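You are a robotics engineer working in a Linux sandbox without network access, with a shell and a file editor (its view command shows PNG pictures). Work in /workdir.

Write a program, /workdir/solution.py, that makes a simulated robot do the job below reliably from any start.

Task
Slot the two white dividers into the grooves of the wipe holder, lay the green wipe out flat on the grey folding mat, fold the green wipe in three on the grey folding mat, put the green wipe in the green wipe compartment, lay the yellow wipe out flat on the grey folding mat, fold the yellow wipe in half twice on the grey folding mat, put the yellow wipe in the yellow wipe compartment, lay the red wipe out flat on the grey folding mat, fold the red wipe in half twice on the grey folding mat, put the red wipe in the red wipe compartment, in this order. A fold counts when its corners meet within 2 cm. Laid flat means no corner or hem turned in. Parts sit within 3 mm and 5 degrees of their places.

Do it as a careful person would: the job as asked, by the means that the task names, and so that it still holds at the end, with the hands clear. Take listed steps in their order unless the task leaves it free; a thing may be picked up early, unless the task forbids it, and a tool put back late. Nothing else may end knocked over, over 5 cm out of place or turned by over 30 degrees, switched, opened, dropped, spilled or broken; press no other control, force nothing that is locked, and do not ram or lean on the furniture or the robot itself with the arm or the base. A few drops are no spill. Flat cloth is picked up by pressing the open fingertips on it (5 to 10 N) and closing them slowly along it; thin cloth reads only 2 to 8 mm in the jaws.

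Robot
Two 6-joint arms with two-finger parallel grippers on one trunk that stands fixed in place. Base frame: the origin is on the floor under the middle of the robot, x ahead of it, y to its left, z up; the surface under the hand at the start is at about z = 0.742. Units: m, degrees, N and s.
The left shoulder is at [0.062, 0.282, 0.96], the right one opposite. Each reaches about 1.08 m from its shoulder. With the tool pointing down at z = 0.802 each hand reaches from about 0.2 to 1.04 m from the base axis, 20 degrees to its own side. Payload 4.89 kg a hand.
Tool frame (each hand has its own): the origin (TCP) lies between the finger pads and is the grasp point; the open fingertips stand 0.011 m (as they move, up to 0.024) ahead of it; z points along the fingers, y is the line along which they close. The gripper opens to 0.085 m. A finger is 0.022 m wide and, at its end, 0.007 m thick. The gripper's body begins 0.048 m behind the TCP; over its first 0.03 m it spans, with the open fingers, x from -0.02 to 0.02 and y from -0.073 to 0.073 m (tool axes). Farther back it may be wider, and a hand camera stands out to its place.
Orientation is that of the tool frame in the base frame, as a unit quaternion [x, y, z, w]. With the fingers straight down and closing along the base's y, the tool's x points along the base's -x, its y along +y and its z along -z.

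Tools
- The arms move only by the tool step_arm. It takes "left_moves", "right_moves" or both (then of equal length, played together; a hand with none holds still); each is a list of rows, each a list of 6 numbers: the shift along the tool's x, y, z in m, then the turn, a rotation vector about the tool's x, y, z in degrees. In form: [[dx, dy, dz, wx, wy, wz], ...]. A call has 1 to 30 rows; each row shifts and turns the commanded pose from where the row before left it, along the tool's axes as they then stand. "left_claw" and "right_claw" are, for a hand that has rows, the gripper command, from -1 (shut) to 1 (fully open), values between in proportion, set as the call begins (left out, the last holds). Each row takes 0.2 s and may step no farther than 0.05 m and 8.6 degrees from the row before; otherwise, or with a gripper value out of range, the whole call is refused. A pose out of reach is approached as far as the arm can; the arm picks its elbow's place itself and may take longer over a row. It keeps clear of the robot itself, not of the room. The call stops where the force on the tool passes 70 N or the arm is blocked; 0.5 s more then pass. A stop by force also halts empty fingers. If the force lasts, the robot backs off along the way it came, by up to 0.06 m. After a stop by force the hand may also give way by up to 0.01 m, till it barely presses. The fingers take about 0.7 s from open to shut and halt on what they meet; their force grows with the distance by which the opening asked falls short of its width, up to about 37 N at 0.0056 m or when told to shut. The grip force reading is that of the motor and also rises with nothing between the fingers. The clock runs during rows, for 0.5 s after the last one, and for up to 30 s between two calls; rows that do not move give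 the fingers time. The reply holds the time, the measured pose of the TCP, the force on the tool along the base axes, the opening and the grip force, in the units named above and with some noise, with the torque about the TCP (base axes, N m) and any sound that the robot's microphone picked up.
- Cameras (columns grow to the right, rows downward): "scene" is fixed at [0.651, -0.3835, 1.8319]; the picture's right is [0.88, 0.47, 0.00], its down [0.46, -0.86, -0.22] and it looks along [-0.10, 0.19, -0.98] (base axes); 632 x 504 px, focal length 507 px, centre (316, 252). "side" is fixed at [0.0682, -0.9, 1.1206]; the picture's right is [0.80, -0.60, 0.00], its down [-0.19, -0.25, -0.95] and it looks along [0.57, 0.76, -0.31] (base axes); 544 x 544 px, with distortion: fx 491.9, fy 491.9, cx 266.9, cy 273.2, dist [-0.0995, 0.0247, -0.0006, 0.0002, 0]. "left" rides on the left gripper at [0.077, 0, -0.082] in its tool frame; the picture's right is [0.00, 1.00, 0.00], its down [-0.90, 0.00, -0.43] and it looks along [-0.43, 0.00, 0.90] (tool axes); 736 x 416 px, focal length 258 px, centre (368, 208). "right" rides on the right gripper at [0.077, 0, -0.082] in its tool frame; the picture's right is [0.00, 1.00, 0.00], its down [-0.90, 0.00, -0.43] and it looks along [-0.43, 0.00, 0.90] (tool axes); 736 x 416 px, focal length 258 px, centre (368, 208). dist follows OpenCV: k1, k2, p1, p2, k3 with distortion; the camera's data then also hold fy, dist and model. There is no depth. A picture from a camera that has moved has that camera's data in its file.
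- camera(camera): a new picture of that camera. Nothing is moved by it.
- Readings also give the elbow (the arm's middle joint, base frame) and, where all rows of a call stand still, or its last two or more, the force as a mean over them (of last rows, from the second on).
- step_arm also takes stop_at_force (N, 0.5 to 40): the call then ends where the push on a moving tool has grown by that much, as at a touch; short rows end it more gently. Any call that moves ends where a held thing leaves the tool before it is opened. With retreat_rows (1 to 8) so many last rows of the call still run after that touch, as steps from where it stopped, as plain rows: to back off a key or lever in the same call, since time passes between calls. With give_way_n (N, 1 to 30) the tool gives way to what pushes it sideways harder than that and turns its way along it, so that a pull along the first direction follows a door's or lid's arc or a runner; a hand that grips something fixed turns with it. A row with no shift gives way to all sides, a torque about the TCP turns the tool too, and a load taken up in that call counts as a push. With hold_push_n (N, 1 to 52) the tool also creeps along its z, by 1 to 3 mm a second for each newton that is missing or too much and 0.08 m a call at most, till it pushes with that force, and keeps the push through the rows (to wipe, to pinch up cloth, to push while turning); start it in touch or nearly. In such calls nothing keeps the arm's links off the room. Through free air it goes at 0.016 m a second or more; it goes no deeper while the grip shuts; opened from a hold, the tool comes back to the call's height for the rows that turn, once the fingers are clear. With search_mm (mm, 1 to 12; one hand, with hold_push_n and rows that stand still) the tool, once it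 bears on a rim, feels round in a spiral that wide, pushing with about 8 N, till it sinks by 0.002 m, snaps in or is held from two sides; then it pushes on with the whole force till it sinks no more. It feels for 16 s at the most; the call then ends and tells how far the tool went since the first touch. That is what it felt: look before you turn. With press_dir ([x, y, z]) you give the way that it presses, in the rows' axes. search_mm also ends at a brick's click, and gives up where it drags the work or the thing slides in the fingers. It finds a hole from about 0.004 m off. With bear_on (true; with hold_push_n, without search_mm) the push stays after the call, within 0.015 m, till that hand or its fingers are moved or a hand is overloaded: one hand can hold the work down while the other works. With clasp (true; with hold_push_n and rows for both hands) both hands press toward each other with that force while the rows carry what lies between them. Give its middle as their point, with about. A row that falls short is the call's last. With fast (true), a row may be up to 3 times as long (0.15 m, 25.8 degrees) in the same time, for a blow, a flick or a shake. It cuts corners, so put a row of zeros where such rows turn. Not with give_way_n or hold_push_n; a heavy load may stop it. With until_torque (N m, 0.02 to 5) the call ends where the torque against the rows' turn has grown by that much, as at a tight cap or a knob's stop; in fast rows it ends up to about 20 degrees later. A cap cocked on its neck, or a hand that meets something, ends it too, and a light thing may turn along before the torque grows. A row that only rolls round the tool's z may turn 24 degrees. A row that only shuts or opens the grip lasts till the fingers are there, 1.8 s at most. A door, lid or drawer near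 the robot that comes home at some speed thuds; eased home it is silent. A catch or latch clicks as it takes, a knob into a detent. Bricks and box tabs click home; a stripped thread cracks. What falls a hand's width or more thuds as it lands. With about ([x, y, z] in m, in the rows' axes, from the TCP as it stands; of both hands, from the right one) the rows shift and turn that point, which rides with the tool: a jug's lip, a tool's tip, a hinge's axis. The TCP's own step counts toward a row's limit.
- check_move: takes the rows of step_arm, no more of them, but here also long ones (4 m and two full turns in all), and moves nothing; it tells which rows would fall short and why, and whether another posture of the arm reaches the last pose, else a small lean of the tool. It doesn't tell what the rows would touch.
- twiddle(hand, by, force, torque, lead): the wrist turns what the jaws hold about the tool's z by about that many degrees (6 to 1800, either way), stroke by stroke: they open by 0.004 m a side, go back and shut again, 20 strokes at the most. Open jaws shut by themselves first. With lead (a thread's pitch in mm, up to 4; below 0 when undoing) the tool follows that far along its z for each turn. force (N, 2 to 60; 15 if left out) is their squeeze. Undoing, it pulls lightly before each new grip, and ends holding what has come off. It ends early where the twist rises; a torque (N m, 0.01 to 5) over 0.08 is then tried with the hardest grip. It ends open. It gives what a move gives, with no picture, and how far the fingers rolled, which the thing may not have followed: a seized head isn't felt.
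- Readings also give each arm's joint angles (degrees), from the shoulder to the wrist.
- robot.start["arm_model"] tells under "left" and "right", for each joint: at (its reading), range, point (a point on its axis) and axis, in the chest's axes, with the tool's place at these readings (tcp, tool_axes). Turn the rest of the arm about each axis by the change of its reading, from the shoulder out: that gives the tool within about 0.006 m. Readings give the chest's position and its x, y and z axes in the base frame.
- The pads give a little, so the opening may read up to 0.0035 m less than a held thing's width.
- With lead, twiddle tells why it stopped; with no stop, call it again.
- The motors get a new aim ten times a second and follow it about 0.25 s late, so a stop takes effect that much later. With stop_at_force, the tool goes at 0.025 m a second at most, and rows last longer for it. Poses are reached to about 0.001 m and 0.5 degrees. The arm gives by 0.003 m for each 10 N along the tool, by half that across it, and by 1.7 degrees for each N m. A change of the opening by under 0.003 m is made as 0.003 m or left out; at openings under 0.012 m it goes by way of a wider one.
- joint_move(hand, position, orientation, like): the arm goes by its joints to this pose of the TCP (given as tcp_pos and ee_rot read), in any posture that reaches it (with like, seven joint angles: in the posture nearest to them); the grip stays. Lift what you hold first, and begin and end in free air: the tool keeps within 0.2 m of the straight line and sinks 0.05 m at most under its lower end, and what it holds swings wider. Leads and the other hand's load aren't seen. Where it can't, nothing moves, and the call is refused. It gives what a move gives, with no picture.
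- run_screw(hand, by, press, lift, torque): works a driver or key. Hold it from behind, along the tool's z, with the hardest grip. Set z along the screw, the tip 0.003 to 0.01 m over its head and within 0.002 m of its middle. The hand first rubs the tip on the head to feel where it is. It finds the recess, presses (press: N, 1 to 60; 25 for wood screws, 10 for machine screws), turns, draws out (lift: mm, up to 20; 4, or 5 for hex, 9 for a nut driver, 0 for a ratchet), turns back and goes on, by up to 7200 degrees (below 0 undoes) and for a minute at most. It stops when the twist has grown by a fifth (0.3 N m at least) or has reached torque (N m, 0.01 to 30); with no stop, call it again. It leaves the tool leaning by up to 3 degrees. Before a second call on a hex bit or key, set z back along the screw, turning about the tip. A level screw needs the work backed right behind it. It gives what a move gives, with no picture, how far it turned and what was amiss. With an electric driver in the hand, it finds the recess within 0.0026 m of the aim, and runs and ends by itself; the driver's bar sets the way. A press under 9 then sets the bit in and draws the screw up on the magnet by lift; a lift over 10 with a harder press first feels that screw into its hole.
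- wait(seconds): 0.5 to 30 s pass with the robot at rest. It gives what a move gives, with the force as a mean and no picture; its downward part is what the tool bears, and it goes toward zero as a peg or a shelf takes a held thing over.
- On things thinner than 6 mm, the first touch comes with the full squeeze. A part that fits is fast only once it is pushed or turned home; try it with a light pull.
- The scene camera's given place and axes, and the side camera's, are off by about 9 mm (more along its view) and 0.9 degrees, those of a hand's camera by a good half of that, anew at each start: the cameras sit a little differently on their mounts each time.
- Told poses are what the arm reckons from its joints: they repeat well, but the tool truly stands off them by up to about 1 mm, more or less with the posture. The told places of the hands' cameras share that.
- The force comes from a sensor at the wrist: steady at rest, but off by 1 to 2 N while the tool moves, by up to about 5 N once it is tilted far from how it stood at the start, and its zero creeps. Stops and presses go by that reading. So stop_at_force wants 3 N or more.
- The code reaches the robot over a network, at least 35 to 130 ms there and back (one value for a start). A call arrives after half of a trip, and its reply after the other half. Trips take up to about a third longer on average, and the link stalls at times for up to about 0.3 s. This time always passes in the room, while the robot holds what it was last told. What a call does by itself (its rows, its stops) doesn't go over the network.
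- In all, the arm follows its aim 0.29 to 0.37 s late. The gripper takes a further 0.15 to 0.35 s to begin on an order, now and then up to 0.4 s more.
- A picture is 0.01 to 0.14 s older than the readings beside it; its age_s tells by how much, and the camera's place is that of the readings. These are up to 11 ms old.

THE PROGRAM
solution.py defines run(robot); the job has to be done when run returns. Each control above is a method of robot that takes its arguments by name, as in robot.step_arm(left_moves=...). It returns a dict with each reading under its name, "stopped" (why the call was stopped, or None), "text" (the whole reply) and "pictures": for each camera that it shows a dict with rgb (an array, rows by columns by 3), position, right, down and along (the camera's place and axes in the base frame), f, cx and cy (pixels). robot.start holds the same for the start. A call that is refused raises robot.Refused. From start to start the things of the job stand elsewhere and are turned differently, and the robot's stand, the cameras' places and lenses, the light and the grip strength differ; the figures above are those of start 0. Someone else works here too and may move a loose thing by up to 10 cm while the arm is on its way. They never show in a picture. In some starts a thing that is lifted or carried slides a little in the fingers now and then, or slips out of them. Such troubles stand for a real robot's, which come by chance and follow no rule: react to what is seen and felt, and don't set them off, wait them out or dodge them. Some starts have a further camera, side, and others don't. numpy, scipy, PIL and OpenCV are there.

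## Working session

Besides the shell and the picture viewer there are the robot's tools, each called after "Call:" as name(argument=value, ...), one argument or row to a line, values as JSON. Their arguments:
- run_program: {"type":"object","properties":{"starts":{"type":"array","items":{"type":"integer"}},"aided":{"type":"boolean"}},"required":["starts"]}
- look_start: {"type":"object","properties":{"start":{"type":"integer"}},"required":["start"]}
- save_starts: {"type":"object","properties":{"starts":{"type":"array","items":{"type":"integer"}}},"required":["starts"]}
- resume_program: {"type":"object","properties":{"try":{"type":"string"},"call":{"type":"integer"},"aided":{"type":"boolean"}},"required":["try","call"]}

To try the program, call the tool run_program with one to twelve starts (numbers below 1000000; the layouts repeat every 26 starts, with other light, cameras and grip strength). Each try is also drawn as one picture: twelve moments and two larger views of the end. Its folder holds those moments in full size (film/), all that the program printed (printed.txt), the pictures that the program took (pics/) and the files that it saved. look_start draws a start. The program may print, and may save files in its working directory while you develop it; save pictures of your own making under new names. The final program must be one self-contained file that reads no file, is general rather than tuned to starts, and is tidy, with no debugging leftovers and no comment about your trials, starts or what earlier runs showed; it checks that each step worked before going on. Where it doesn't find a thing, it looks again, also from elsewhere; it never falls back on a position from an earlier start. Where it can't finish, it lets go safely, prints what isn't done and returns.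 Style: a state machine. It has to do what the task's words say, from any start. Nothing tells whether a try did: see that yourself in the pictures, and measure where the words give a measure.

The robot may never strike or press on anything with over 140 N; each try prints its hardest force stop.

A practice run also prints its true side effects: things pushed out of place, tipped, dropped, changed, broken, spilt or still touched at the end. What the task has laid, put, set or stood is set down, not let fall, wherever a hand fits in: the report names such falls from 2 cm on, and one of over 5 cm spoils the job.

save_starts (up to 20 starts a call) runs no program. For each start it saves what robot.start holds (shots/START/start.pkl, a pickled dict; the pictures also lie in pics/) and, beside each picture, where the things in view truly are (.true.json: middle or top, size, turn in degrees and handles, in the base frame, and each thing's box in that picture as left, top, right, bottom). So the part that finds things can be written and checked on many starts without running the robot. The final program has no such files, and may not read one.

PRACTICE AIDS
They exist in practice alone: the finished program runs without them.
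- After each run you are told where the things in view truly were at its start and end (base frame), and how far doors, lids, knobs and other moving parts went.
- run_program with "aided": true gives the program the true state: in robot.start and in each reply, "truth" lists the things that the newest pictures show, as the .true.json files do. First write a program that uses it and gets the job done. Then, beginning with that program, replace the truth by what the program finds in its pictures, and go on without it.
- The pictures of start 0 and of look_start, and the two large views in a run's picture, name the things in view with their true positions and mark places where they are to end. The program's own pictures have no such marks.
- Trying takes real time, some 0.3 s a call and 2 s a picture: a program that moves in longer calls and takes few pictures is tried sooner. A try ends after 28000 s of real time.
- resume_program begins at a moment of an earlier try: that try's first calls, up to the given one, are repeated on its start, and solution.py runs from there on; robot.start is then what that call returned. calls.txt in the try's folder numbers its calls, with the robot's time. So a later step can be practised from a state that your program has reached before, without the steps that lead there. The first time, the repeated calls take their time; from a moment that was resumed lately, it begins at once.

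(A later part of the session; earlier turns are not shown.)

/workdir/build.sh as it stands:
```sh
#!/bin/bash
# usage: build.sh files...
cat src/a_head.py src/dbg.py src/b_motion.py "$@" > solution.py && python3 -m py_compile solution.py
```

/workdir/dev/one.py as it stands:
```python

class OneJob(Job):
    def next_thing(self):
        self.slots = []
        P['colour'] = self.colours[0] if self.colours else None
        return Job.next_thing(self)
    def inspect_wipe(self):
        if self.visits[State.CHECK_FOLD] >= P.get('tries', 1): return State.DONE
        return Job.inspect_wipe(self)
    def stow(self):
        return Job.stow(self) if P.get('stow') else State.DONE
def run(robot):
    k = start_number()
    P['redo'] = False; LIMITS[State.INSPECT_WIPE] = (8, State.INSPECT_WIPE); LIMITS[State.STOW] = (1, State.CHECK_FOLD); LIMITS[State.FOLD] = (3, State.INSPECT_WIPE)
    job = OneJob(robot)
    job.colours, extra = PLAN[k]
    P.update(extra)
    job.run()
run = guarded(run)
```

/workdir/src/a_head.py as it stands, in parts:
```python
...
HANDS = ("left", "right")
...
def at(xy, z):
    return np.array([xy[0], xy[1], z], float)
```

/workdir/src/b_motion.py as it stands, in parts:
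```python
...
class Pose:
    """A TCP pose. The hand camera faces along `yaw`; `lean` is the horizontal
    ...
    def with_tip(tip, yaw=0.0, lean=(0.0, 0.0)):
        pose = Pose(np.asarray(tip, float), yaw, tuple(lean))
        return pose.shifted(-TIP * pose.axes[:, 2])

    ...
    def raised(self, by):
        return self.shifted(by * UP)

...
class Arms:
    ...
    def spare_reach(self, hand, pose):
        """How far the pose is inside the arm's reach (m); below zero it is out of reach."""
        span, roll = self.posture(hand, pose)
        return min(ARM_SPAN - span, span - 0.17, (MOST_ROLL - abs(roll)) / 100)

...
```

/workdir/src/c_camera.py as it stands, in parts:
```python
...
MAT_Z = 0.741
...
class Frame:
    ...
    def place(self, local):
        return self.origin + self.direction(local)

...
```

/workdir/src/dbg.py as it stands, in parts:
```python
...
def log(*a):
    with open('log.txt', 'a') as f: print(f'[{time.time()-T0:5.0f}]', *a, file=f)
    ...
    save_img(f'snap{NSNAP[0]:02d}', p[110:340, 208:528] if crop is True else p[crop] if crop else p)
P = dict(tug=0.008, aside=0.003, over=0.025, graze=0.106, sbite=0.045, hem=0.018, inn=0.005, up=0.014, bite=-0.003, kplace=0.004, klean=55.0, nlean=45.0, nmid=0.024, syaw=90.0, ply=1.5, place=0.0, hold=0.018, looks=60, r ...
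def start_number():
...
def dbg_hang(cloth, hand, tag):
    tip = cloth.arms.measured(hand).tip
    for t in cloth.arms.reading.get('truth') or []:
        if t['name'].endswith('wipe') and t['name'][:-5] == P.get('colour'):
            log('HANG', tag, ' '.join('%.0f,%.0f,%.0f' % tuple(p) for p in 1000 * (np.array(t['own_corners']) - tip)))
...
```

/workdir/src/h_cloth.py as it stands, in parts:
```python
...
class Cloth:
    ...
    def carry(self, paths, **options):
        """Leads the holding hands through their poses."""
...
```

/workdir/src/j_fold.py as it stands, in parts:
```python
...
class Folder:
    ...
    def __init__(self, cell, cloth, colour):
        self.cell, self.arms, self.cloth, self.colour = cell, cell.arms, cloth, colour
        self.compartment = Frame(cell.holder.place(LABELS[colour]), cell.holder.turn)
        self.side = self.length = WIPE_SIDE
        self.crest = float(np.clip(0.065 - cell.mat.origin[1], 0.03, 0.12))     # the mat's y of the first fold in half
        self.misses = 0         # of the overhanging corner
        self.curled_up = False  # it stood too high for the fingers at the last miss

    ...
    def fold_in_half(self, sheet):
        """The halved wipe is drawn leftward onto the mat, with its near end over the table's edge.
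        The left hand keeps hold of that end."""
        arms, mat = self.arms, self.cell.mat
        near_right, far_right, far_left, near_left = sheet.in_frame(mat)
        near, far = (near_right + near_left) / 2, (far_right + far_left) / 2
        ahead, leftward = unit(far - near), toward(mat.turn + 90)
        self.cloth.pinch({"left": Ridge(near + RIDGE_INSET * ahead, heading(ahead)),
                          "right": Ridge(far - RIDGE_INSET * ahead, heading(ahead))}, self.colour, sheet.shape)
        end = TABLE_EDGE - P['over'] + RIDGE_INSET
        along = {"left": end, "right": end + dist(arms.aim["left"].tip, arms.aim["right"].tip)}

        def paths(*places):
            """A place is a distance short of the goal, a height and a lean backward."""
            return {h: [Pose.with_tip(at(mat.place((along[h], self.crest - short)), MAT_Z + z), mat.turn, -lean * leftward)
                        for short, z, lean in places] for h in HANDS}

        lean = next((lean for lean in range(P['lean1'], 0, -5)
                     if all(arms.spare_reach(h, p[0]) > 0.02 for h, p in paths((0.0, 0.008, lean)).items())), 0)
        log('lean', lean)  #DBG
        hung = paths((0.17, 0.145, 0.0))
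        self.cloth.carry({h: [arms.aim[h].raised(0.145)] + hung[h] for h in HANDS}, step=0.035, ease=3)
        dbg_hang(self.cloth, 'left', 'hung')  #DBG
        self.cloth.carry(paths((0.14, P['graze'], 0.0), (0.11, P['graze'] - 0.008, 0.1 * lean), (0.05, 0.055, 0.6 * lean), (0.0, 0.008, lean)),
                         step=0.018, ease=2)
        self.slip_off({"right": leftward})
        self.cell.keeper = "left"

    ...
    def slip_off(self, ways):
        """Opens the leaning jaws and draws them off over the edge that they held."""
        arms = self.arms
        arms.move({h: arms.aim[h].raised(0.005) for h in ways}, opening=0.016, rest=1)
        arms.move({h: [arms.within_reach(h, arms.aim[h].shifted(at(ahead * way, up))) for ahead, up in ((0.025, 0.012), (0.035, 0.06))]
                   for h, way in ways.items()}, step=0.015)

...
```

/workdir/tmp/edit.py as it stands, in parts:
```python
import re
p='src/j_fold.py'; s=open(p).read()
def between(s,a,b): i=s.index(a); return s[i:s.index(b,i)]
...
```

Call:
run_program(
  starts=[2,3,4,6,7,10,11,12,13,16,17,20],
  aided=true,
)

```text
start 2: the program ran to its end; ended at 247 s after 142 calls; force stops 0; side effects: none; picture: runs/123_start2/film.png
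truly, at the start (base frame, m): white divider middle [0.751, -0.465, 0.78], turned -90.0 degrees; white divider middle [0.795, -0.465, 0.78], turned -90.0 degrees; green wipe middle [0.819, -0.05, 0.757], its own corners [[0.842, -0.022, 0.741], [0.789, 0.05, 0.756], [0.741, -0.131, 0.741], [0.886, -0.163, 0.742]], 36% lying open; grey folding mat top [0.538, -0.105, 0.741], turned -90.0 degrees; green wipe compartment top [0.644, -0.473, 0.744], turned -90.0 degrees; yellow wipe middle [0.497, 0.294, 0.757], its own corners [[0.483, 0.26, 0.741], [0.556, 0.209, 0.759], [0.536, 0.397, 0.741], [0.422, 0.389, 0.744]], 30% lying open; yellow wipe compartment top [0.482, -0.387, 0.744], turned -90.0 degrees; red wipe middle [0.749, 0.25, 0.756], its own corners [[0.721, 0.272, 0.741], [0.647, 0.233, 0.752], [0.825, 0.172, 0.741], [0.873, 0.306, 0.744]], 35% lying open; red wipe compartment top [0.482, -0.559, 0.744], turned -90.0 degrees
truly, at the end (base frame, m): white divider middle [0.751, -0.465, 0.78], turned -90.0 degrees; white divider middle [0.795, -0.465, 0.78], turned -90.0 degrees; green wipe middle [0.819, -0.05, 0.757], its own corners [[0.842, -0.022, 0.741], [0.789, 0.05, 0.756], [0.741, -0.131, 0.741], [0.886, -0.163, 0.742]], 36% lying open; grey folding mat top [0.538, -0.105, 0.741], turned -90.0 degrees; green wipe compartment top [0.644, -0.473, 0.744], turned -90.0 degrees; yellow wipe middle [0.481, -0.385, 0.75], its own corners [[0.43, -0.307, 0.755], [0.41, -0.322, 0.754], [0.442, -0.304, 0.745], [0.426, -0.326, 0.745]], 27% lying open; yellow wipe compartment top [0.482, -0.387, 0.744], turned -90.0 degrees; red wipe middle [0.749, 0.25, 0.756], its own corners [[0.721, 0.272, 0.741], [0.647, 0.233, 0.752], [0.825, 0.172, 0.741], [0.873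, 0.306, 0.744]], 35% lying open; red wipe compartment top [0.482, -0.559, 0.744], turned -90.0 degrees
spread: the pinch did not catch the wipe
Done.

start 3: the program ran to its end; ended at 240 s after 134 calls; force stops 0; side effects: none; picture: runs/123_start3/film.png
truly, at the start (base frame, m): white divider middle [0.851, -0.365, 0.78], turned -90.0 degrees; white divider middle [0.895, -0.365, 0.78], turned -90.0 degrees; green wipe middle [0.965, 0.05, 0.755], its own corners [[0.987, 0.089, 0.741], [0.927, 0.143, 0.749], [0.958, -0.041, 0.741], [1.034, -0.049, 0.743]], 30% lying open; grey folding mat top [0.638, -0.005, 0.741], turned -90.0 degrees; green wipe compartment top [0.744, -0.373, 0.744], turned -90.0 degrees; yellow wipe middle [0.571, 0.346, 0.757], its own corners [[0.56, 0.313, 0.741], [0.637, 0.269, 0.752], [0.578, 0.431, 0.741], [0.498, 0.413, 0.741]], 34% lying open; yellow wipe compartment top [0.582, -0.287, 0.744], turned -90.0 degrees; red wipe middle [0.848, 0.358, 0.757], its own corners [[0.817, 0.393, 0.741], [0.754, 0.327, 0.765], [0.925, 0.272, 0.741], [0.938, 0.363, 0.741]], 29% lying open; red wipe compartment top [0.582, -0.459, 0.744], turned -90.0 degrees
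truly, at the end (base frame, m): white divider middle [0.851, -0.365, 0.78], turned -90.0 degrees; white divider middle [0.895, -0.365, 0.78], turned -90.0 degrees; green wipe middle [0.965, 0.05, 0.755], its own corners [[0.987, 0.089, 0.741], [0.927, 0.143, 0.749], [0.958, -0.041, 0.741], [1.034, -0.049, 0.743]], 30% lying open; grey folding mat top [0.638, -0.005, 0.741], turned -90.0 degrees; green wipe compartment top [0.744, -0.373, 0.744], turned -90.0 degrees; yellow wipe middle [0.586, -0.282, 0.75], its own corners [[0.532, -0.207, 0.75], [0.52, -0.222, 0.752], [0.521, -0.22, 0.754], [0.539, -0.228, 0.745]], 25% lying open; yellow wipe compartment top [0.582, -0.287, 0.744], turned -90.0 degrees; red wipe middle [0.848, 0.358, 0.757], its own corners [[0.817, 0.393, 0.741], [0.754, 0.327, 0.765], [0.925, 0.272, 0.741], [0.938, 0.363, 0.741]], 29% lying open; red wipe compartment top [0.582, -0.459, 0.744], turned -90.0 degrees
Done.

start 4: the program ran to its end; ended at 186 s after 111 calls; force stops 0; side effects: none; picture: runs/123_start4/film.png
truly, at the start (base frame, m): white divider middle [0.851, -0.365, 0.78], turned -90.0 degrees; white divider middle [0.895, -0.365, 0.78], turned -90.0 degrees; green wipe middle [0.926, 0.122, 0.756], its own corners [[0.944, 0.152, 0.741], [0.904, 0.22, 0.745], [0.907, 0.028, 0.741], [1.003, 0.082, 0.743]], 28% lying open; grey folding mat top [0.638, -0.005, 0.741], turned -90.0 degrees; green wipe compartment top [0.744, -0.373, 0.744], turned -90.0 degrees; yellow wipe middle [0.618, 0.359, 0.757], its own corners [[0.591, 0.321, 0.741], [0.641, 0.243, 0.759], [0.625, 0.437, 0.741], [0.573, 0.446, 0.741]], 35% lying open; yellow wipe compartment top [0.582, -0.287, 0.744], turned -90.0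 degrees; red wipe middle [0.82, 0.34, 0.755], its own corners [[0.782, 0.363, 0.741], [0.72, 0.293, 0.756], [0.91, 0.3, 0.741], [0.919, 0.416, 0.742]], 33% lying open; red wipe compartment top [0.582, -0.459, 0.744], turned -90.0 degrees
truly, at the end (base frame, m): white divider middle [0.851, -0.365, 0.78], turned -90.0 degrees; white divider middle [0.895, -0.365, 0.78], turned -90.0 degrees; green wipe middle [0.926, 0.122, 0.756], its own corners [[0.944, 0.152, 0.741], [0.904, 0.22, 0.745], [0.907, 0.028, 0.741], [1.003, 0.082, 0.743]], 28% lying open; grey folding mat top [0.638, -0.005, 0.741], turned -90.0 degrees; green wipe compartment top [0.744, -0.373, 0.744], turned -90.0 degrees; yellow wipe middle [0.581, -0.283, 0.749], its own corners [[0.517, -0.217, 0.745], [0.514, -0.222, 0.756], [0.516, -0.22, 0.755], [0.52, -0.217, 0.753]], 26% lying open; yellow wipe compartment top [0.582, -0.287, 0.744], turned -90.0 degrees; red wipe middle [0.82, 0.34, 0.755], its own corners [[0.782, 0.363, 0.741], [0.72, 0.293, 0.756], [0.91, 0.3, 0.741], [0.919, 0.416, 0.742]], 33% lying open; red wipe compartment top [0.582, -0.459, 0.744], turned -90.0 degrees
Done.

start 6: the program ran to its end; ended at 226 s after 129 calls; force stops 0; side effects: none; picture: runs/123_start6/film.png
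truly, at the start (base frame, m): white divider middle [0.751, -0.465, 0.78], turned -90.0 degrees; white divider middle [0.795, -0.465, 0.78], turned -90.0 degrees; green wipe middle [0.838, 0.014, 0.756], its own corners [[0.86, 0.069, 0.741], [0.805, 0.122, 0.761], [0.812, -0.073, 0.741], [0.88, -0.089, 0.741]], 32% lying open; grey folding mat top [0.538, -0.105, 0.741], turned -90.0 degrees; green wipe compartment top [0.644, -0.473, 0.744], turned -90.0 degrees; yellow wipe middle [0.466, 0.312, 0.755], its own corners [[0.467, 0.275, 0.741], [0.517, 0.207, 0.755], [0.465, 0.385, 0.741], [0.363, 0.395, 0.741]], 39% lying open; yellow wipe compartment top [0.482, -0.387, 0.744], turned -90.0 degrees; red wipe middle [0.72, 0.24, 0.755], its own corners [[0.682, 0.263, 0.741], [0.62, 0.193, 0.756], [0.81, 0.2, 0.741], [0.819, 0.316, 0.742]], 33% lying open; red wipe compartment top [0.482, -0.559, 0.744], turned -90.0 degrees
truly, at the end (base frame, m): white divider middle [0.751, -0.465, 0.78], turned -90.0 degrees; white divider middle [0.795, -0.465, 0.78], turned -90.0 degrees; green wipe middle [0.838, 0.014, 0.756], its own corners [[0.86, 0.069, 0.741], [0.805, 0.122, 0.761], [0.812, -0.073, 0.741], [0.88, -0.089, 0.741]], 32% lying open; grey folding mat top [0.538, -0.105, 0.741], turned -90.0 degrees; green wipe compartment top [0.644, -0.473, 0.744], turned -90.0 degrees; yellow wipe middle [0.467, -0.39, 0.75], its own corners [[0.4, -0.329, 0.752], [0.399, -0.332, 0.751], [0.399, -0.33, 0.745], [0.402, -0.331, 0.765]], 25% lying open; yellow wipe compartment top [0.482, -0.387, 0.744], turned -90.0 degrees; red wipe middle [0.72, 0.24, 0.755], its own corners [[0.682, 0.263, 0.741], [0.62, 0.193, 0.756], [0.81, 0.2, 0.741], [0.819, 0.316, 0.742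]], 33% lying open; red wipe compartment top [0.482, -0.559, 0.744], turned -90.0 degrees
Done.

start 7: the program ran to its end; ended at 196 s after 112 calls; force stops 0; side effects: none; picture: runs/123_start7/film.png
truly, at the start (base frame, m): white divider middle [0.851, -0.415, 0.78], turned -90.0 degrees; white divider middle [0.895, -0.415, 0.78], turned -90.0 degrees; green wipe middle [0.907, 0.023, 0.755], its own corners [[0.93, 0.065, 0.741], [0.858, 0.117, 0.767], [0.851, -0.068, 0.741], [0.956, -0.08, 0.743]], 30% lying open; grey folding mat top [0.638, -0.055, 0.741], turned -90.0 degrees; green wipe compartment top [0.744, -0.423, 0.744], turned -90.0 degrees; yellow wipe middle [0.571, 0.302, 0.757], its own corners [[0.551, 0.259, 0.741], [0.622, 0.212, 0.751], [0.58, 0.39, 0.742], [0.523, 0.387, 0.741]], 32% lying open; yellow wipe compartment top [0.582, -0.337, 0.744], turned -90.0 degrees; red wipe middle [0.816, 0.343, 0.756], its own corners [[0.774, 0.365, 0.741], [0.72, 0.298, 0.755], [0.907, 0.298, 0.741], [0.914, 0.45, 0.743]], 37% lying open; red wipe compartment top [0.582, -0.509, 0.744], turned -90.0 degrees
truly, at the end (base frame, m): white divider middle [0.851, -0.415, 0.78], turned -90.0 degrees; white divider middle [0.895, -0.415, 0.78], turned -90.0 degrees; green wipe middle [0.907, 0.023, 0.755], its own corners [[0.93, 0.065, 0.741], [0.858, 0.117, 0.767], [0.851, -0.068, 0.741], [0.956, -0.08, 0.743]], 30% lying open; grey folding mat top [0.638, -0.055, 0.741], turned -90.0 degrees; green wipe compartment top [0.744, -0.423, 0.744], turned -90.0 degrees; yellow wipe middle [0.569, -0.339, 0.75], its own corners [[0.5, -0.279, 0.753], [0.505, -0.279, 0.747], [0.504, -0.274, 0.745], [0.504, -0.279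, 0.756]], 25% lying open; yellow wipe compartment top [0.582, -0.337, 0.744], turned -90.0 degrees; red wipe middle [0.816, 0.343, 0.756], its own corners [[0.774, 0.365, 0.741], [0.72, 0.298, 0.755], [0.907, 0.298, 0.741], [0.914, 0.45, 0.743]], 37% lying open; red wipe compartment top [0.582, -0.509, 0.744], turned -90.0 degrees
Done.

start 10: the program ran to its end; ended at 189 s after 112 calls; force stops 0; side effects: none; picture: runs/123_start10/film.png
truly, at the start (base frame, m): white divider middle [0.701, -0.315, 0.78], turned -90.0 degrees; white divider middle [0.745, -0.315, 0.78], turned -90.0 degrees; green wipe middle [0.745, 0.155, 0.755], its own corners [[0.745, 0.205, 0.741], [0.684, 0.24, 0.758], [0.688, 0.06, 0.741], [0.82, 0.063, 0.743]], 31% lying open; grey folding mat top [0.488, 0.045, 0.741], turned -90.0 degrees; green wipe compartment top [0.594, -0.323, 0.744], turned -90.0 degrees; yellow wipe middle [0.446, 0.356, 0.756], its own corners [[0.436, 0.321, 0.741], [0.494, 0.266, 0.748], [0.474, 0.457, 0.741], [0.403, 0.438, 0.741]], 33% lying open; yellow wipe compartment top [0.432, -0.237, 0.744], turned -90.0 degrees; red wipe middle [0.67, 0.39, 0.755], its own corners [[0.632, 0.413, 0.741], [0.57, 0.343, 0.756], [0.76, 0.35, 0.741], [0.769, 0.466, 0.742]], 33% lying open; red wipe compartment top [0.432, -0.409, 0.744], turned -90.0 degrees
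truly, at the end (base frame, m): white divider middle [0.701, -0.315, 0.78], turned -90.0 degrees; white divider middle [0.745, -0.315, 0.78], turned -90.0 degrees; green wipe middle [0.746, 0.155, 0.755], its own corners [[0.745, 0.205, 0.741], [0.684, 0.24, 0.758], [0.687, 0.059, 0.741], [0.82, 0.063, 0.743]], 31% lying open; grey folding mat top [0.488, 0.045, 0.741], turned -90.0 degrees; green wipe compartment top [0.594, -0.323, 0.744], turned -90.0 degrees; yellow wipe middle [0.416, -0.237, 0.749], its own corners [[0.356, -0.166, 0.75], [0.353, -0.175, 0.757], [0.357, -0.169, 0.756], [0.356, -0.172, 0.745]], 25% lying open; yellow wipe compartment top [0.432, -0.237, 0.744], turned -90.0 degrees; red wipe middle [0.67, 0.391, 0.755], its own corners [[0.632, 0.413, 0.741], [0.57, 0.343, 0.756], [0.76, 0.35, 0.741], [0.769, 0.466, 0.742]], 33% lying open; red wipe compartment top [0.432, -0.409, 0.744], turned -90.0 degrees
Done.

start 11: the program ran to its end; ended at 205 s after 115 calls; force stops 0; side effects: none; picture: runs/123_start11/film.png
truly, at the start (base frame, m): white divider middle [0.851, -0.365, 0.78], turned -90.0 degrees; white divider middle [0.895, -0.365, 0.78], turned -90.0 degrees; green wipe middle [0.932, 0.068, 0.755], its own corners [[0.946, 0.103, 0.741], [0.894, 0.162, 0.76], [0.898, -0.029, 0.741], [0.989, -0.034, 0.743]], 31% lying open; grey folding mat top [0.638, -0.005, 0.741], turned -90.0 degrees; green wipe compartment top [0.744, -0.373, 0.744], turned -90.0 degrees; yellow wipe middle [0.579, 0.386, 0.755], its own corners [[0.579, 0.351, 0.741], [0.646, 0.303, 0.752], [0.558, 0.46, 0.741], [0.542, 0.462, 0.741]], 30% lying open; yellow wipe compartment top [0.582, -0.287, 0.744], turned -90.0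 degrees; red wipe middle [0.831, 0.383, 0.755], its own corners [[0.794, 0.396, 0.741], [0.75, 0.308, 0.763], [0.939, 0.324, 0.741], [0.92, 0.485, 0.743]], 35% lying open; red wipe compartment top [0.582, -0.459, 0.744], turned -90.0 degrees
truly, at the end (base frame, m): white divider middle [0.851, -0.365, 0.78], turned -90.0 degrees; white divider middle [0.895, -0.365, 0.78], turned -90.0 degrees; green wipe middle [0.932, 0.068, 0.755], its own corners [[0.946, 0.103, 0.741], [0.894, 0.162, 0.76], [0.898, -0.029, 0.741], [0.989, -0.034, 0.743]], 31% lying open; grey folding mat top [0.638, -0.005, 0.741], turned -90.0 degrees; green wipe compartment top [0.744, -0.373, 0.744], turned -90.0 degrees; yellow wipe middle [0.568, -0.29, 0.749], its own corners [[0.502, -0.229, 0.745], [0.503, -0.232, 0.761], [0.5, -0.229, 0.756], [0.504, -0.227, 0.754]], 25% lying open; yellow wipe compartment top [0.582, -0.287, 0.744], turned -90.0 degrees; red wipe middle [0.831, 0.383, 0.755], its own corners [[0.794, 0.396, 0.741], [0.75, 0.308, 0.763], [0.939, 0.324, 0.741], [0.92, 0.485, 0.743]], 35% lying open; red wipe compartment top [0.582, -0.459, 0.744], turned -90.0 degrees
Done.

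start 12: the program ran to its end; ended at 194 s after 113 calls; force stops 0; side effects: none; picture: runs/123_start12/film.png
truly, at the start (base frame, m): white divider middle [0.801, -0.465, 0.78], turned -90.0 degrees; white divider middle [0.845, -0.465, 0.78], turned -90.0 degrees; green wipe middle [0.867, -0.039, 0.754], its own corners [[0.888, 0.01, 0.743], [0.821, 0.057, 0.749], [0.807, -0.134, 0.741], [0.923, -0.116, 0.741]], 39% lying open; grey folding mat top [0.588, -0.105, 0.741], turned -90.0 degrees; green wipe compartment top [0.694, -0.473, 0.744], turned -90.0 degrees; yellow wipe middle [0.526, 0.202, 0.757], its own corners [[0.503, 0.173, 0.742], [0.561, 0.104, 0.761], [0.592, 0.272, 0.741], [0.49, 0.306, 0.741]], 36% lying open; yellow wipe compartment top [0.532, -0.387, 0.744], turned -90.0 degrees; red wipe middle [0.819, 0.264, 0.756], its own corners [[0.78, 0.291, 0.741], [0.719, 0.223, 0.761], [0.906, 0.253, 0.741], [0.862, 0.34, 0.743]], 27% lying open; red wipe compartment top [0.532, -0.559, 0.744], turned -90.0 degrees
truly, at the end (base frame, m): white divider middle [0.801, -0.465, 0.78], turned -90.0 degrees; white divider middle [0.845, -0.465, 0.78], turned -90.0 degrees; green wipe middle [0.867, -0.039, 0.754], its own corners [[0.888, 0.01, 0.743], [0.821, 0.057, 0.749], [0.807, -0.134, 0.741], [0.923, -0.116, 0.741]], 39% lying open; grey folding mat top [0.588, -0.105, 0.741], turned -90.0 degrees; green wipe compartment top [0.694, -0.473, 0.744], turned -90.0 degrees; yellow wipe middle [0.523, -0.384, 0.75], its own corners [[0.467, -0.312, 0.748], [0.471, -0.326, 0.75], [0.465, -0.317, 0.765], [0.474, -0.333, 0.745]], 25% lying open; yellow wipe compartment top [0.532, -0.387, 0.744], turned -90.0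 degrees; red wipe middle [0.819, 0.264, 0.756], its own corners [[0.78, 0.291, 0.741], [0.719, 0.223, 0.761], [0.906, 0.253, 0.741], [0.862, 0.34, 0.743]], 27% lying open; red wipe compartment top [0.532, -0.559, 0.744], turned -90.0 degrees
Done.

start 13: the program ran to its end; ended at 199 s after 115 calls; force stops 0; side effects: none; picture: runs/123_start13/film.png
truly, at the start (base frame, m): white divider middle [0.851, -0.365, 0.78], turned -90.0 degrees; white divider middle [0.895, -0.365, 0.78], turned -90.0 degrees; green wipe middle [0.964, 0.059, 0.756], its own corners [[0.984, 0.099, 0.741], [0.918, 0.156, 0.759], [0.938, -0.032, 0.741], [1.025, -0.014, 0.742]], 30% lying open; grey folding mat top [0.638, -0.005, 0.741], turned -90.0 degrees; green wipe compartment top [0.744, -0.373, 0.744], turned -90.0 degrees; yellow wipe middle [0.556, 0.337, 0.755], its own corners [[0.548, 0.317, 0.741], [0.569, 0.24, 0.752], [0.619, 0.416, 0.743], [0.536, 0.446, 0.743]], 30% lying open; yellow wipe compartment top [0.582, -0.287, 0.744], turned -90.0 degrees; red wipe middle [0.824, 0.386, 0.755], its own corners [[0.784, 0.403, 0.741], [0.725, 0.345, 0.749], [0.911, 0.363, 0.741], [0.922, 0.486, 0.741]], 37% lying open; red wipe compartment top [0.582, -0.459, 0.744], turned -90.0 degrees
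truly, at the end (base frame, m): white divider middle [0.851, -0.365, 0.78], turned -90.0 degrees; white divider middle [0.895, -0.365, 0.78], turned -90.0 degrees; green wipe middle [0.964, 0.059, 0.756], its own corners [[0.984, 0.099, 0.741], [0.918, 0.156, 0.759], [0.938, -0.032, 0.741], [1.025, -0.014, 0.742]], 30% lying open; grey folding mat top [0.638, -0.005, 0.741], turned -90.0 degrees; green wipe compartment top [0.744, -0.373, 0.744], turned -90.0 degrees; yellow wipe middle [0.579, -0.29, 0.749], its own corners [[0.527, -0.22, 0.75], [0.537, -0.236, 0.745], [0.512, -0.225, 0.752], [0.499, -0.25, 0.745]], 27% lying open; yellow wipe compartment top [0.582, -0.287, 0.744], turned -90.0 degrees; red wipe middle [0.824, 0.386, 0.755], its own corners [[0.784, 0.403, 0.741], [0.725, 0.345, 0.749], [0.911, 0.363, 0.741], [0.922, 0.486, 0.741]], 37% lying open; red wipe compartment top [0.582, -0.459, 0.744], turned -90.0 degrees
Done.

start 16: the program ran to its end; ended at 214 s after 127 calls; force stops 1, the hardest at 70 N; side effects: none; picture: runs/123_start16/film.png
truly, at the start (base frame, m): white divider middle [0.751, -0.415, 0.78], turned -90.0 degrees; white divider middle [0.795, -0.415, 0.78], turned -90.0 degrees; green wipe middle [0.833, 0.011, 0.755], its own corners [[0.855, 0.045, 0.741], [0.796, 0.107, 0.76], [0.802, -0.076, 0.741], [0.864, -0.091, 0.742]], 28% lying open; grey folding mat top [0.538, -0.055, 0.741], turned -90.0 degrees; green wipe compartment top [0.644, -0.423, 0.744], turned -90.0 degrees; yellow wipe middle [0.468, 0.311, 0.755], its own corners [[0.447, 0.272, 0.741], [0.517, 0.211, 0.76], [0.494, 0.398, 0.741], [0.442, 0.415, 0.741]], 32% lying open; yellow wipe compartment top [0.482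, -0.337, 0.744], turned -90.0 degrees; red wipe middle [0.738, 0.342, 0.755], its own corners [[0.705, 0.367, 0.741], [0.626, 0.329, 0.763], [0.787, 0.333, 0.751], [0.844, 0.374, 0.742]], 30% lying open; red wipe compartment top [0.482, -0.509, 0.744], turned -90.0 degrees
truly, at the end (base frame, m): white divider middle [0.751, -0.415, 0.78], turned -90.0 degrees; white divider middle [0.795, -0.415, 0.78], turned -90.0 degrees; green wipe middle [0.833, 0.011, 0.755], its own corners [[0.855, 0.045, 0.741], [0.796, 0.107, 0.76], [0.802, -0.076, 0.741], [0.864, -0.091, 0.742]], 28% lying open; grey folding mat top [0.538, -0.055, 0.741], turned -90.0 degrees; green wipe compartment top [0.644, -0.423, 0.744], turned -90.0 degrees; yellow wipe middle [0.47, -0.335, 0.75], its own corners [[0.41, -0.262, 0.75], [0.406, -0.273, 0.745], [0.41, -0.268, 0.749], [0.405, -0.27, 0.75]], 25% lying open; yellow wipe compartment top [0.482, -0.337, 0.744], turned -90.0 degrees; red wipe middle [0.738, 0.342, 0.755], its own corners [[0.705, 0.367, 0.741], [0.626, 0.329, 0.763], [0.787, 0.333, 0.751], [0.844, 0.374, 0.742]], 30% lying open; red wipe compartment top [0.482, -0.509, 0.744], turned -90.0 degrees
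Done.

start 17: the program ran to its end; ended at 298 s after 162 calls; force stops 0; side effects: none; picture: runs/123_start17/film.png
truly, at the start (base frame, m): white divider middle [0.751, -0.415, 0.78], turned -90.0 degrees; white divider middle [0.795, -0.415, 0.78], turned -90.0 degrees; green wipe middle [0.835, -0.01, 0.754], its own corners [[0.85, 0.032, 0.741], [0.8, 0.091, 0.745], [0.817, -0.079, 0.741], [0.889, -0.098, 0.741]], 41% lying open; grey folding mat top [0.538, -0.055, 0.741], turned -90.0 degrees; green wipe compartment top [0.644, -0.423, 0.744], turned -90.0 degrees; yellow wipe middle [0.473, 0.319, 0.755], its own corners [[0.455, 0.296, 0.741], [0.489, 0.214, 0.748], [0.522, 0.402, 0.741], [0.459, 0.421, 0.741]], 34% lying open; yellow wipe compartment top [0.482, -0.337, 0.744], turned -90.0 degrees; red wipe middle [0.729, 0.33, 0.754], its own corners [[0.693, 0.354, 0.741], [0.617, 0.317, 0.753], [0.772, 0.326, 0.756], [0.815, 0.406, 0.743]], 31% lying open; red wipe compartment top [0.482, -0.509, 0.744], turned -90.0 degrees
truly, at the end (base frame, m): white divider middle [0.751, -0.415, 0.78], turned -90.0 degrees; white divider middle [0.795, -0.415, 0.78], turned -90.0 degrees; green wipe middle [0.835, -0.01, 0.754], its own corners [[0.85, 0.032, 0.741], [0.8, 0.091, 0.745], [0.817, -0.079, 0.741], [0.889, -0.098, 0.741]], 41% lying open; grey folding mat top [0.538, -0.055, 0.741], turned -90.0 degrees; green wipe compartment top [0.644, -0.423, 0.744], turned -90.0 degrees; yellow wipe middle [0.53, -0.043, 0.743], its own corners [[0.394, -0.184, 0.742], [0.665, -0.178, 0.754], [0.669, 0.091, 0.742], [0.391, 0.093, 0.744]], 98% lying open; yellow wipe compartment top [0.482, -0.337, 0.744], turned -90.0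 degrees; red wipe middle [0.729, 0.33, 0.754], its own corners [[0.693, 0.354, 0.741], [0.617, 0.317, 0.753], [0.772, 0.326, 0.756], [0.815, 0.406, 0.743]], 31% lying open; red wipe compartment top [0.482, -0.509, 0.744], turned -90.0 degrees
spread: the pinch did not catch the wipe
spread: the wipe slipped from the fingers
spread: the wipe slipped from the fingers
spread: the wipe slipped from the fingers
Not done: the yellow wipe

start 20: the program ran to its end; ended at 210 s after 126 calls; force stops 0; side effects: none; picture: runs/123_start20/film.png
truly, at the start (base frame, m): white divider middle [0.851, -0.415, 0.78], turned -90.0 degrees; white divider middle [0.895, -0.415, 0.78], turned -90.0 degrees; green wipe middle [0.915, -0.017, 0.754], its own corners [[0.944, 0.027, 0.741], [0.885, 0.09, 0.754], [0.862, -0.102, 0.741], [0.984, -0.143, 0.746]], 39% lying open; grey folding mat top [0.638, -0.055, 0.741], turned -90.0 degrees; green wipe compartment top [0.744, -0.423, 0.744], turned -90.0 degrees; yellow wipe middle [0.544, 0.304, 0.754], its own corners [[0.526, 0.243, 0.741], [0.607, 0.211, 0.768], [0.585, 0.398, 0.741], [0.439, 0.376, 0.738]], 38% lying open; yellow wipe compartment top [0.582, -0.337, 0.744], turned -90.0 degrees; red wipe middle [0.85, 0.342, 0.756], its own corners [[0.798, 0.355, 0.741], [0.774, 0.264, 0.761], [0.947, 0.309, 0.741], [0.916, 0.466, 0.744]], 38% lying open; red wipe compartment top [0.582, -0.509, 0.744], turned -90.0 degrees
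truly, at the end (base frame, m): white divider middle [0.851, -0.415, 0.78], turned -90.0 degrees; white divider middle [0.895, -0.415, 0.78], turned -90.0 degrees; green wipe middle [0.915, -0.017, 0.754], its own corners [[0.944, 0.027, 0.741], [0.885, 0.09, 0.754], [0.862, -0.102, 0.741], [0.984, -0.143, 0.746]], 39% lying open; grey folding mat top [0.638, -0.055, 0.741], turned -90.0 degrees; green wipe compartment top [0.744, -0.423, 0.744], turned -90.0 degrees; yellow wipe middle [0.57, -0.337, 0.749], its own corners [[0.513, -0.267, 0.748], [0.518, -0.282, 0.748], [0.51, -0.27, 0.761], [0.508, -0.275, 0.745]], 25% lying open; yellow wipe compartment top [0.582, -0.337, 0.744], turned -90.0 degrees; red wipe middle [0.85, 0.342, 0.756], its own corners [[0.798, 0.355, 0.741], [0.774, 0.264, 0.761], [0.947, 0.309, 0.741], [0.916, 0.466, 0.744]], 38% lying open; red wipe compartment top [0.582, -0.509, 0.744], turned -90.0 degrees
Done.
```

```bash
cd /workdir; python3 dev/sq.py 123 2 3 4 6 7 10 11 12 13 16 17 20; python3 dev/ph.py 123 2 3 4 6 7 10 11 12 13 16 17 20 | sed 's/ x [^|]*//'
```

```text
2 y z-7,-5 o20 f2.3 lo 32/32 [-4,-15,1 4,15,1 11,-8,13 -5,-14,9] n8.5 ST 36/37 [8,11,4 -8,-11,4 -24,-7,13 -4,8,14]
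3 y z-11,2 o20 f2.5 lo 20/21 [-8,6,1 8,-6,7 7,-1,13 6,0,11] n7.3 ST 22/22 [3,-10,4 -3,10,9 -14,-2,13 -15,-4,11]
4 y z-23,-12 o22 f2.3 lo 3/12 [-1,0,1 1,0,12 -2,0,13 -2,2,11] n6.4 ST 7/12 [-1,0,4 1,0,12 -4,-5,15 -2,-3,14]
6 y z-18,-5 o24 f2.5 lo 8/22 [1,0,1 -1,0,11 -7,-1,22 -5,-1,9] n6.7 ST 3/20 [0,1,4 0,-1,10 3,0,24 1,2,11]
7 y z-8,-6 o26 f2.7 lo 8/13 [1,-2,1 -1,2,4 -6,-1,13 2,2,10] n8.2 ST 6/12 [0,2,4 0,-2,6 0,-2,15 -4,-2,12]
10 y z-17,-10 o22 f2.3 lo 8/15 [-3,0,1 3,0,7 -4,-2,13 0,5,15] n6.4 ST 9/12 [0,-3,4 0,3,9 1,0,15 -3,-6,16]
11 y z-6,-6 o28 f2.4 lo 9/18 [1,1,1 -1,-1,12 2,2,14 -6,1,18] n7.2 ST 5/16 [-1,-1,4 1,1,13 -3,-1,15 0,-4,20]
12 y z-14,8 o19 f2.4 lo 20/28 [-8,5,1 8,-5,9 5,-3,24 -1,7,7] n6.7 ST 22/27 [3,-10,4 -3,10,7 -5,5,24 0,-3,9]
13 y z-11,0 o21 f2.7 lo 21/25 [-9,3,1 9,-3,1 10,-5,14 5,13,8] n9.6 ST 41/41 [5,-8,4 -5,8,9 -20,3,11 -33,-22,4]
16 y z-6,-4 o23 f2.3 lo 8/8 [-2,-1,1 2,1,5 -3,-4,6 1,3,7] n7.6 ST 11/12 [-2,-2,4 2,2,8 2,8,9 -3,0,9]
17 FAIL:the wipe slipped from the fing FAIL:the wipe slipped from the fing FAIL:the wipe slipped from the fing
20 y z-20,5 o21 f1.7 
  y z-17,5 o21 f2.6 lo 14/21 [-2,0,1 2,0,7 -2,1,22 -8,9,6] n8.3 ST 15/19 [-2,-4,4 2,4,7 0,1,20 7,-11,7]
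  2 mat   8  15  -1 | 0.0085 | pin   9  16   0 | 0.0053 hang  -3   3  -3| laid  17  34  14 | end  16  32  12
  3 mat  17  16  15 | 0.0073 | pin  18  17  16 | 0.0059 hang  12  10  12| laid   7  20  18 | end   7  18  19
  4 mat   2  -1  -1 | 0.0064 | pin   4   5   5 | 0.0055 hang  -3  -6  -3| laid  -3   3   1 | end  -3   3   1
  6 mat  -2  -8  -6 | 0.0067 | pin   0  -5  -4 | 0.0059 hang  -5  -6  -3| laid  -1  -3  -1 | end   0  -3  -1
  7 mat  -2  -7   1 | 0.0082 | pin   1  -1   5 | 0.0059 hang  -6  -7  -2| laid   0   0   5 | end  -1   0   4
 10 mat   6  -1   3 | 0.0064 | pin   7   0   4 | 0.0052 hang   2   0   0| laid  -1  -2   2 | end   0  -1   3
 11 mat  -3   1  -8 | 0.0072 | pin   1   8   1 | 0.0060 hang  -4   2  -4| laid  -3   2  -1 | end  -2   2  -1
 12 mat  17  14   7 | 0.0067 | pin  18  20   7 | 0.0060 hang  13  13   1| laid   7   9   3 | end   7   9   3
 13 mat  19  20  15 | 0.0096 | pin  19  26  18 | 0.0064 hang  12  13  11| laid  10  26  38 | end  10  25  38
 16 mat   4  -1   3 | 0.0076 | pin   5   1   5 | 0.0059 hang   0   1   1| laid  -4  -4   1 | end  -4  -4   1
 17 
 20 mat   4   0  -6 | 0.0083 | pin   4   4  -4 | 0.0069 hang  -2  -1 -12| laid  -4   2  -9 | end  -5  -2 -10
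```

```bash
cd /workdir && for k in 2 3 12 13 4 6 20 17; do echo "== $k"; grep -E 'TRUE look0|SHEET|STATE FOLD |PINCH.*R|HANG hung|TRUE look1' runs/123_start$k/log.txt | cut -c9-150 | grep -B2 -A3 'STATE FOLD' | grep -v STATE | sed 's/\. / /g; s/  */ /g; s/TRUE //; s/max2d.*//; s/SHEET.*miss/miss/' | tr '\n' ' '; echo; done; grep -E 'TRUE look0|SHEET|FAILED|PINCH|width' runs/123_start17/log.txt | cut -c9-130 | sed 's/\. / /g; s/  */ /g' | tail -22
```

```text
== 2
look0 y 0.99 -129,185,1 -160,-92,1 115,-123,1 144,139,4  miss [ 3 -1 8 4.] dent [1 2 1 1.] 3 True PINCH [('l', 'R', 0, 0.0028), ('r', 'R', 0, 0.0028)] HANG hung -10,-5,-127 -22,-1,-123 252,-13,-142 261,-9,-104 look1 y 0.52 -212,-6,-5 -219,-3,-7 54,-20,1 65,14,2  
== 3
look0 y 0.98 131,-121,10 -143,-115,7 -132,160,3 138,152,12  miss [ 1 2 -3 6.] dent [0 2 1 1.] 5 True PINCH [('l', 'R', 0, 0.0028), ('r', 'R', 0, 0.0025)] HANG hung 257,-7,-127 -10,-12,-125 -15,3,-120 247,28,-124 look1 y 0.51 61,-51,10 -214,-56,2 -214,-49,-11 46,-40,1  
== 12
look0 y 0.99 139,-125,12 -125,-122,14 -132,154,5 139,152,12  miss [ 8 -1 -2 3.] dent [1 2 1 2.] 4 True PINCH [('l', 'R', 0, 0.0029), ('r', 'R', 0, 0.0024)] HANG hung 254,-17,-126 -7,-3,-124 -12,24,-121 251,20,-125 look1 y 0.51 57,-3,24 -207,-5,8 -210,-6,-14 48,6,1  
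== 13
look0 y 0.98 141,-123,10 125,146,14 -143,139,1 -128,-127,13  miss [7 8 0 0.] dent [2 1 2 1.] 11 True PINCH [('l', 'R', 0, 0.0024), ('r', 'R', 0, 0.0027)] HANG hung 257,-6,-126 252,28,-124 -13,8,-122 -8,1,-117 look1 y 0.49 61,-53,10 47,-42,1 -213,-52,-11 -212,-47,0  
== 4
look0 y 0.98 132,139,8 -140,163,11 -159,-110,1 114,-131,9  miss [4 0 1 1.] dent [1 1 1 2.] 7 True PINCH [('l', 'R', 0, 0.0023), ('r', 'R', 0, 0.0021)] HANG hung 255,25,-123 -14,18,-120 -11,4,-126 257,-12,-127 look1 y 0.49 59,-54,1 -207,-50,-23 -209,-54,-12 59,-55,12  
== 6
look0 y 0.97 -141,-127,5 130,-130,13 134,143,13 -136,144,14  miss [ 6 -3 -6 6.] dent [2 3 1 1.] 5 True PINCH [('l', 'R', 0, 0.0028), ('r', 'R', 0, 0.0028)] HANG hung -13,-4,-124 253,-23,-125 257,16,-126 -13,16,-118 look1 y 0.5 -214,-3,-5 54,-5,22 62,-5,5 -208,-1,-18  
== 20
look0 y 0.96 130,-126,11 -137,-128,13 -144,148,8 127,146,12  miss [ 6 6 -3 -1.] dent [2 0 2 2.] 7 True PINCH [('l', 'R', 0, 0.0026), ('r', 'R', 0, 0.0036)] HANG hung 256,-24,-126 -8,-3,-128 -9,24,-122 254,15,-127 look1 y 0.51 58,-6,18 -211,-5,5 -206,-1,-20 61,-5,1  
== 17

PINCH [('l', 1, 26, 0.0049), ('r', 1, 26, 0.0036)]
FAILED the wipe slipped from the fingers
TRUE look0 y 0.48 -99,-117,4 -23,-28,1 110,174,1 -79,26,1 
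SHEET [160 341 199 247.] miss [38 9 24 20.] dent [14 3 15 20.] 194 True
PINCH [('l', 1, 0, 0.0029), ('r', 1, 0, 0.0023)]
width 0.248
TRUE look0 y 0.67 145,-128,4 -71,39,1 93,232,17 128,16,9 
SHEET [308 356 81 299.] miss [ 5 30 -4 25.] dent [ 1 4 17 1.] 145 False
PINCH [('l', 1, 0, 0.0072), ('r', 1, 0, 0.0032)]
FAILED the wipe slipped from the fingers
TRUE look0 y 0.41 -73,69,14 142,187,1 -3,13,29 -106,-45,1 
SHEET [150 343 115 312.] miss [52 27 18 50.] dent [33 4 37 43.] 53 False
PINCH [('l', 1, 0, 0.004), ('r', 1, 0, 0.0036)]
FAILED the wipe slipped from the fingers
TRUE look0 y 0.57 -119,76,8 -67,-114,16 -59,16,17 108,163,1 
SHEET [235 85 338 299.] miss [ 8 24 3 36.] dent [ 7 14 2 2.] 138 True
PINCH [('l', 1, 0, 0.0049), ('r', 1, 0, 0.0032)]
width 0.236
TRUE look0 y 0.96 139,-125,13 -122,-104,1 -94,166,17 168,137,23 
SHEET [273 279 273 280.] miss [6 2 1 6.] dent [1 3 1 1.] 1 False
PINCH [('l', 1, 0, 0.002), ('r', 1, 0, 0.0029)]
width 0.241
```

```bash
cd /workdir && python3 - <<'EOF'
p='src/j_fold.py'; s=open(p).read()
i=s.index("        def paths(*places):\n            \"\"\"A place is a distance short"); j=s.index("        self.slip_off({\"right\": leftward})")
s=s[:i]+'''        def paths(*places):
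            """A place is a distance short of the goal, a height and a lean backward."""
            return {h: [Pose.with_tip(at(mat.place((along[h] + P['slide'] * short, self.crest - short)), MAT_Z + z), mat.turn, -lean * leftward)
                        for short, z, lean in places] for h in HANDS}

        lean = next((lean for lean in range(P['lean1'], 0, -5)
                     if all(arms.spare_reach(h, p[0]) > 0.02 for h, p in paths((0.0, 0.008, lean)).items())), 0)
        log('lean', lean)  #DBG
        run = min(self.crest + 0.145, 0.22)
        hung = paths((run, 0.142, 0.0))
        self.cloth.carry({h: [arms.aim[h].raised(0.142)] + hung[h] for h in HANDS}, step=0.035, ease=3)
        dbg_hang(self.cloth, 'left', 'hung')  #DBG
        self.cloth.carry(paths((run - 0.01, 0.130, 0.0), (0.14, 0.118, 0.0), (0.095, 0.104, 0.1 * lean), (0.04, 0.06, 0.6 * lean), (0.0, 0.008, lean)),
                         step=0.018, ease=2)
'''+s[j:]
s=s.replace("np.clip(0.065 - cell.mat.origin[1], 0.03, 0.12)","np.clip(cell.mat.origin[0] - cell.mat.origin[1] - 0.41, 0.035, 0.12)")
open(p,'w').write(s)
p='src/dbg.py'; s=open(p).read()
s=s.replace("graze=0.106,","slide=0.3,").replace("tug=0.008","tug=0.006").replace("bite=-0.003","bite=-0.005").replace("kplace=0.004,","kplace=0.003,")
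open(p,'w').write(s)
EOF
cat > dev/plan.py <<'EOF'
PLAN = {k: (['yellow'], dict(stow=False)) for k in (3, 12, 13, 4, 6, 20, 7, 11, 10)}
PLAN.update({k: (['red'], dict(stow=False)) for k in (5, 23, 49)})
EOF
./build.sh src/[c-k]_*.py dev/plan.py dev/one.py
```

```text
(no output)
```

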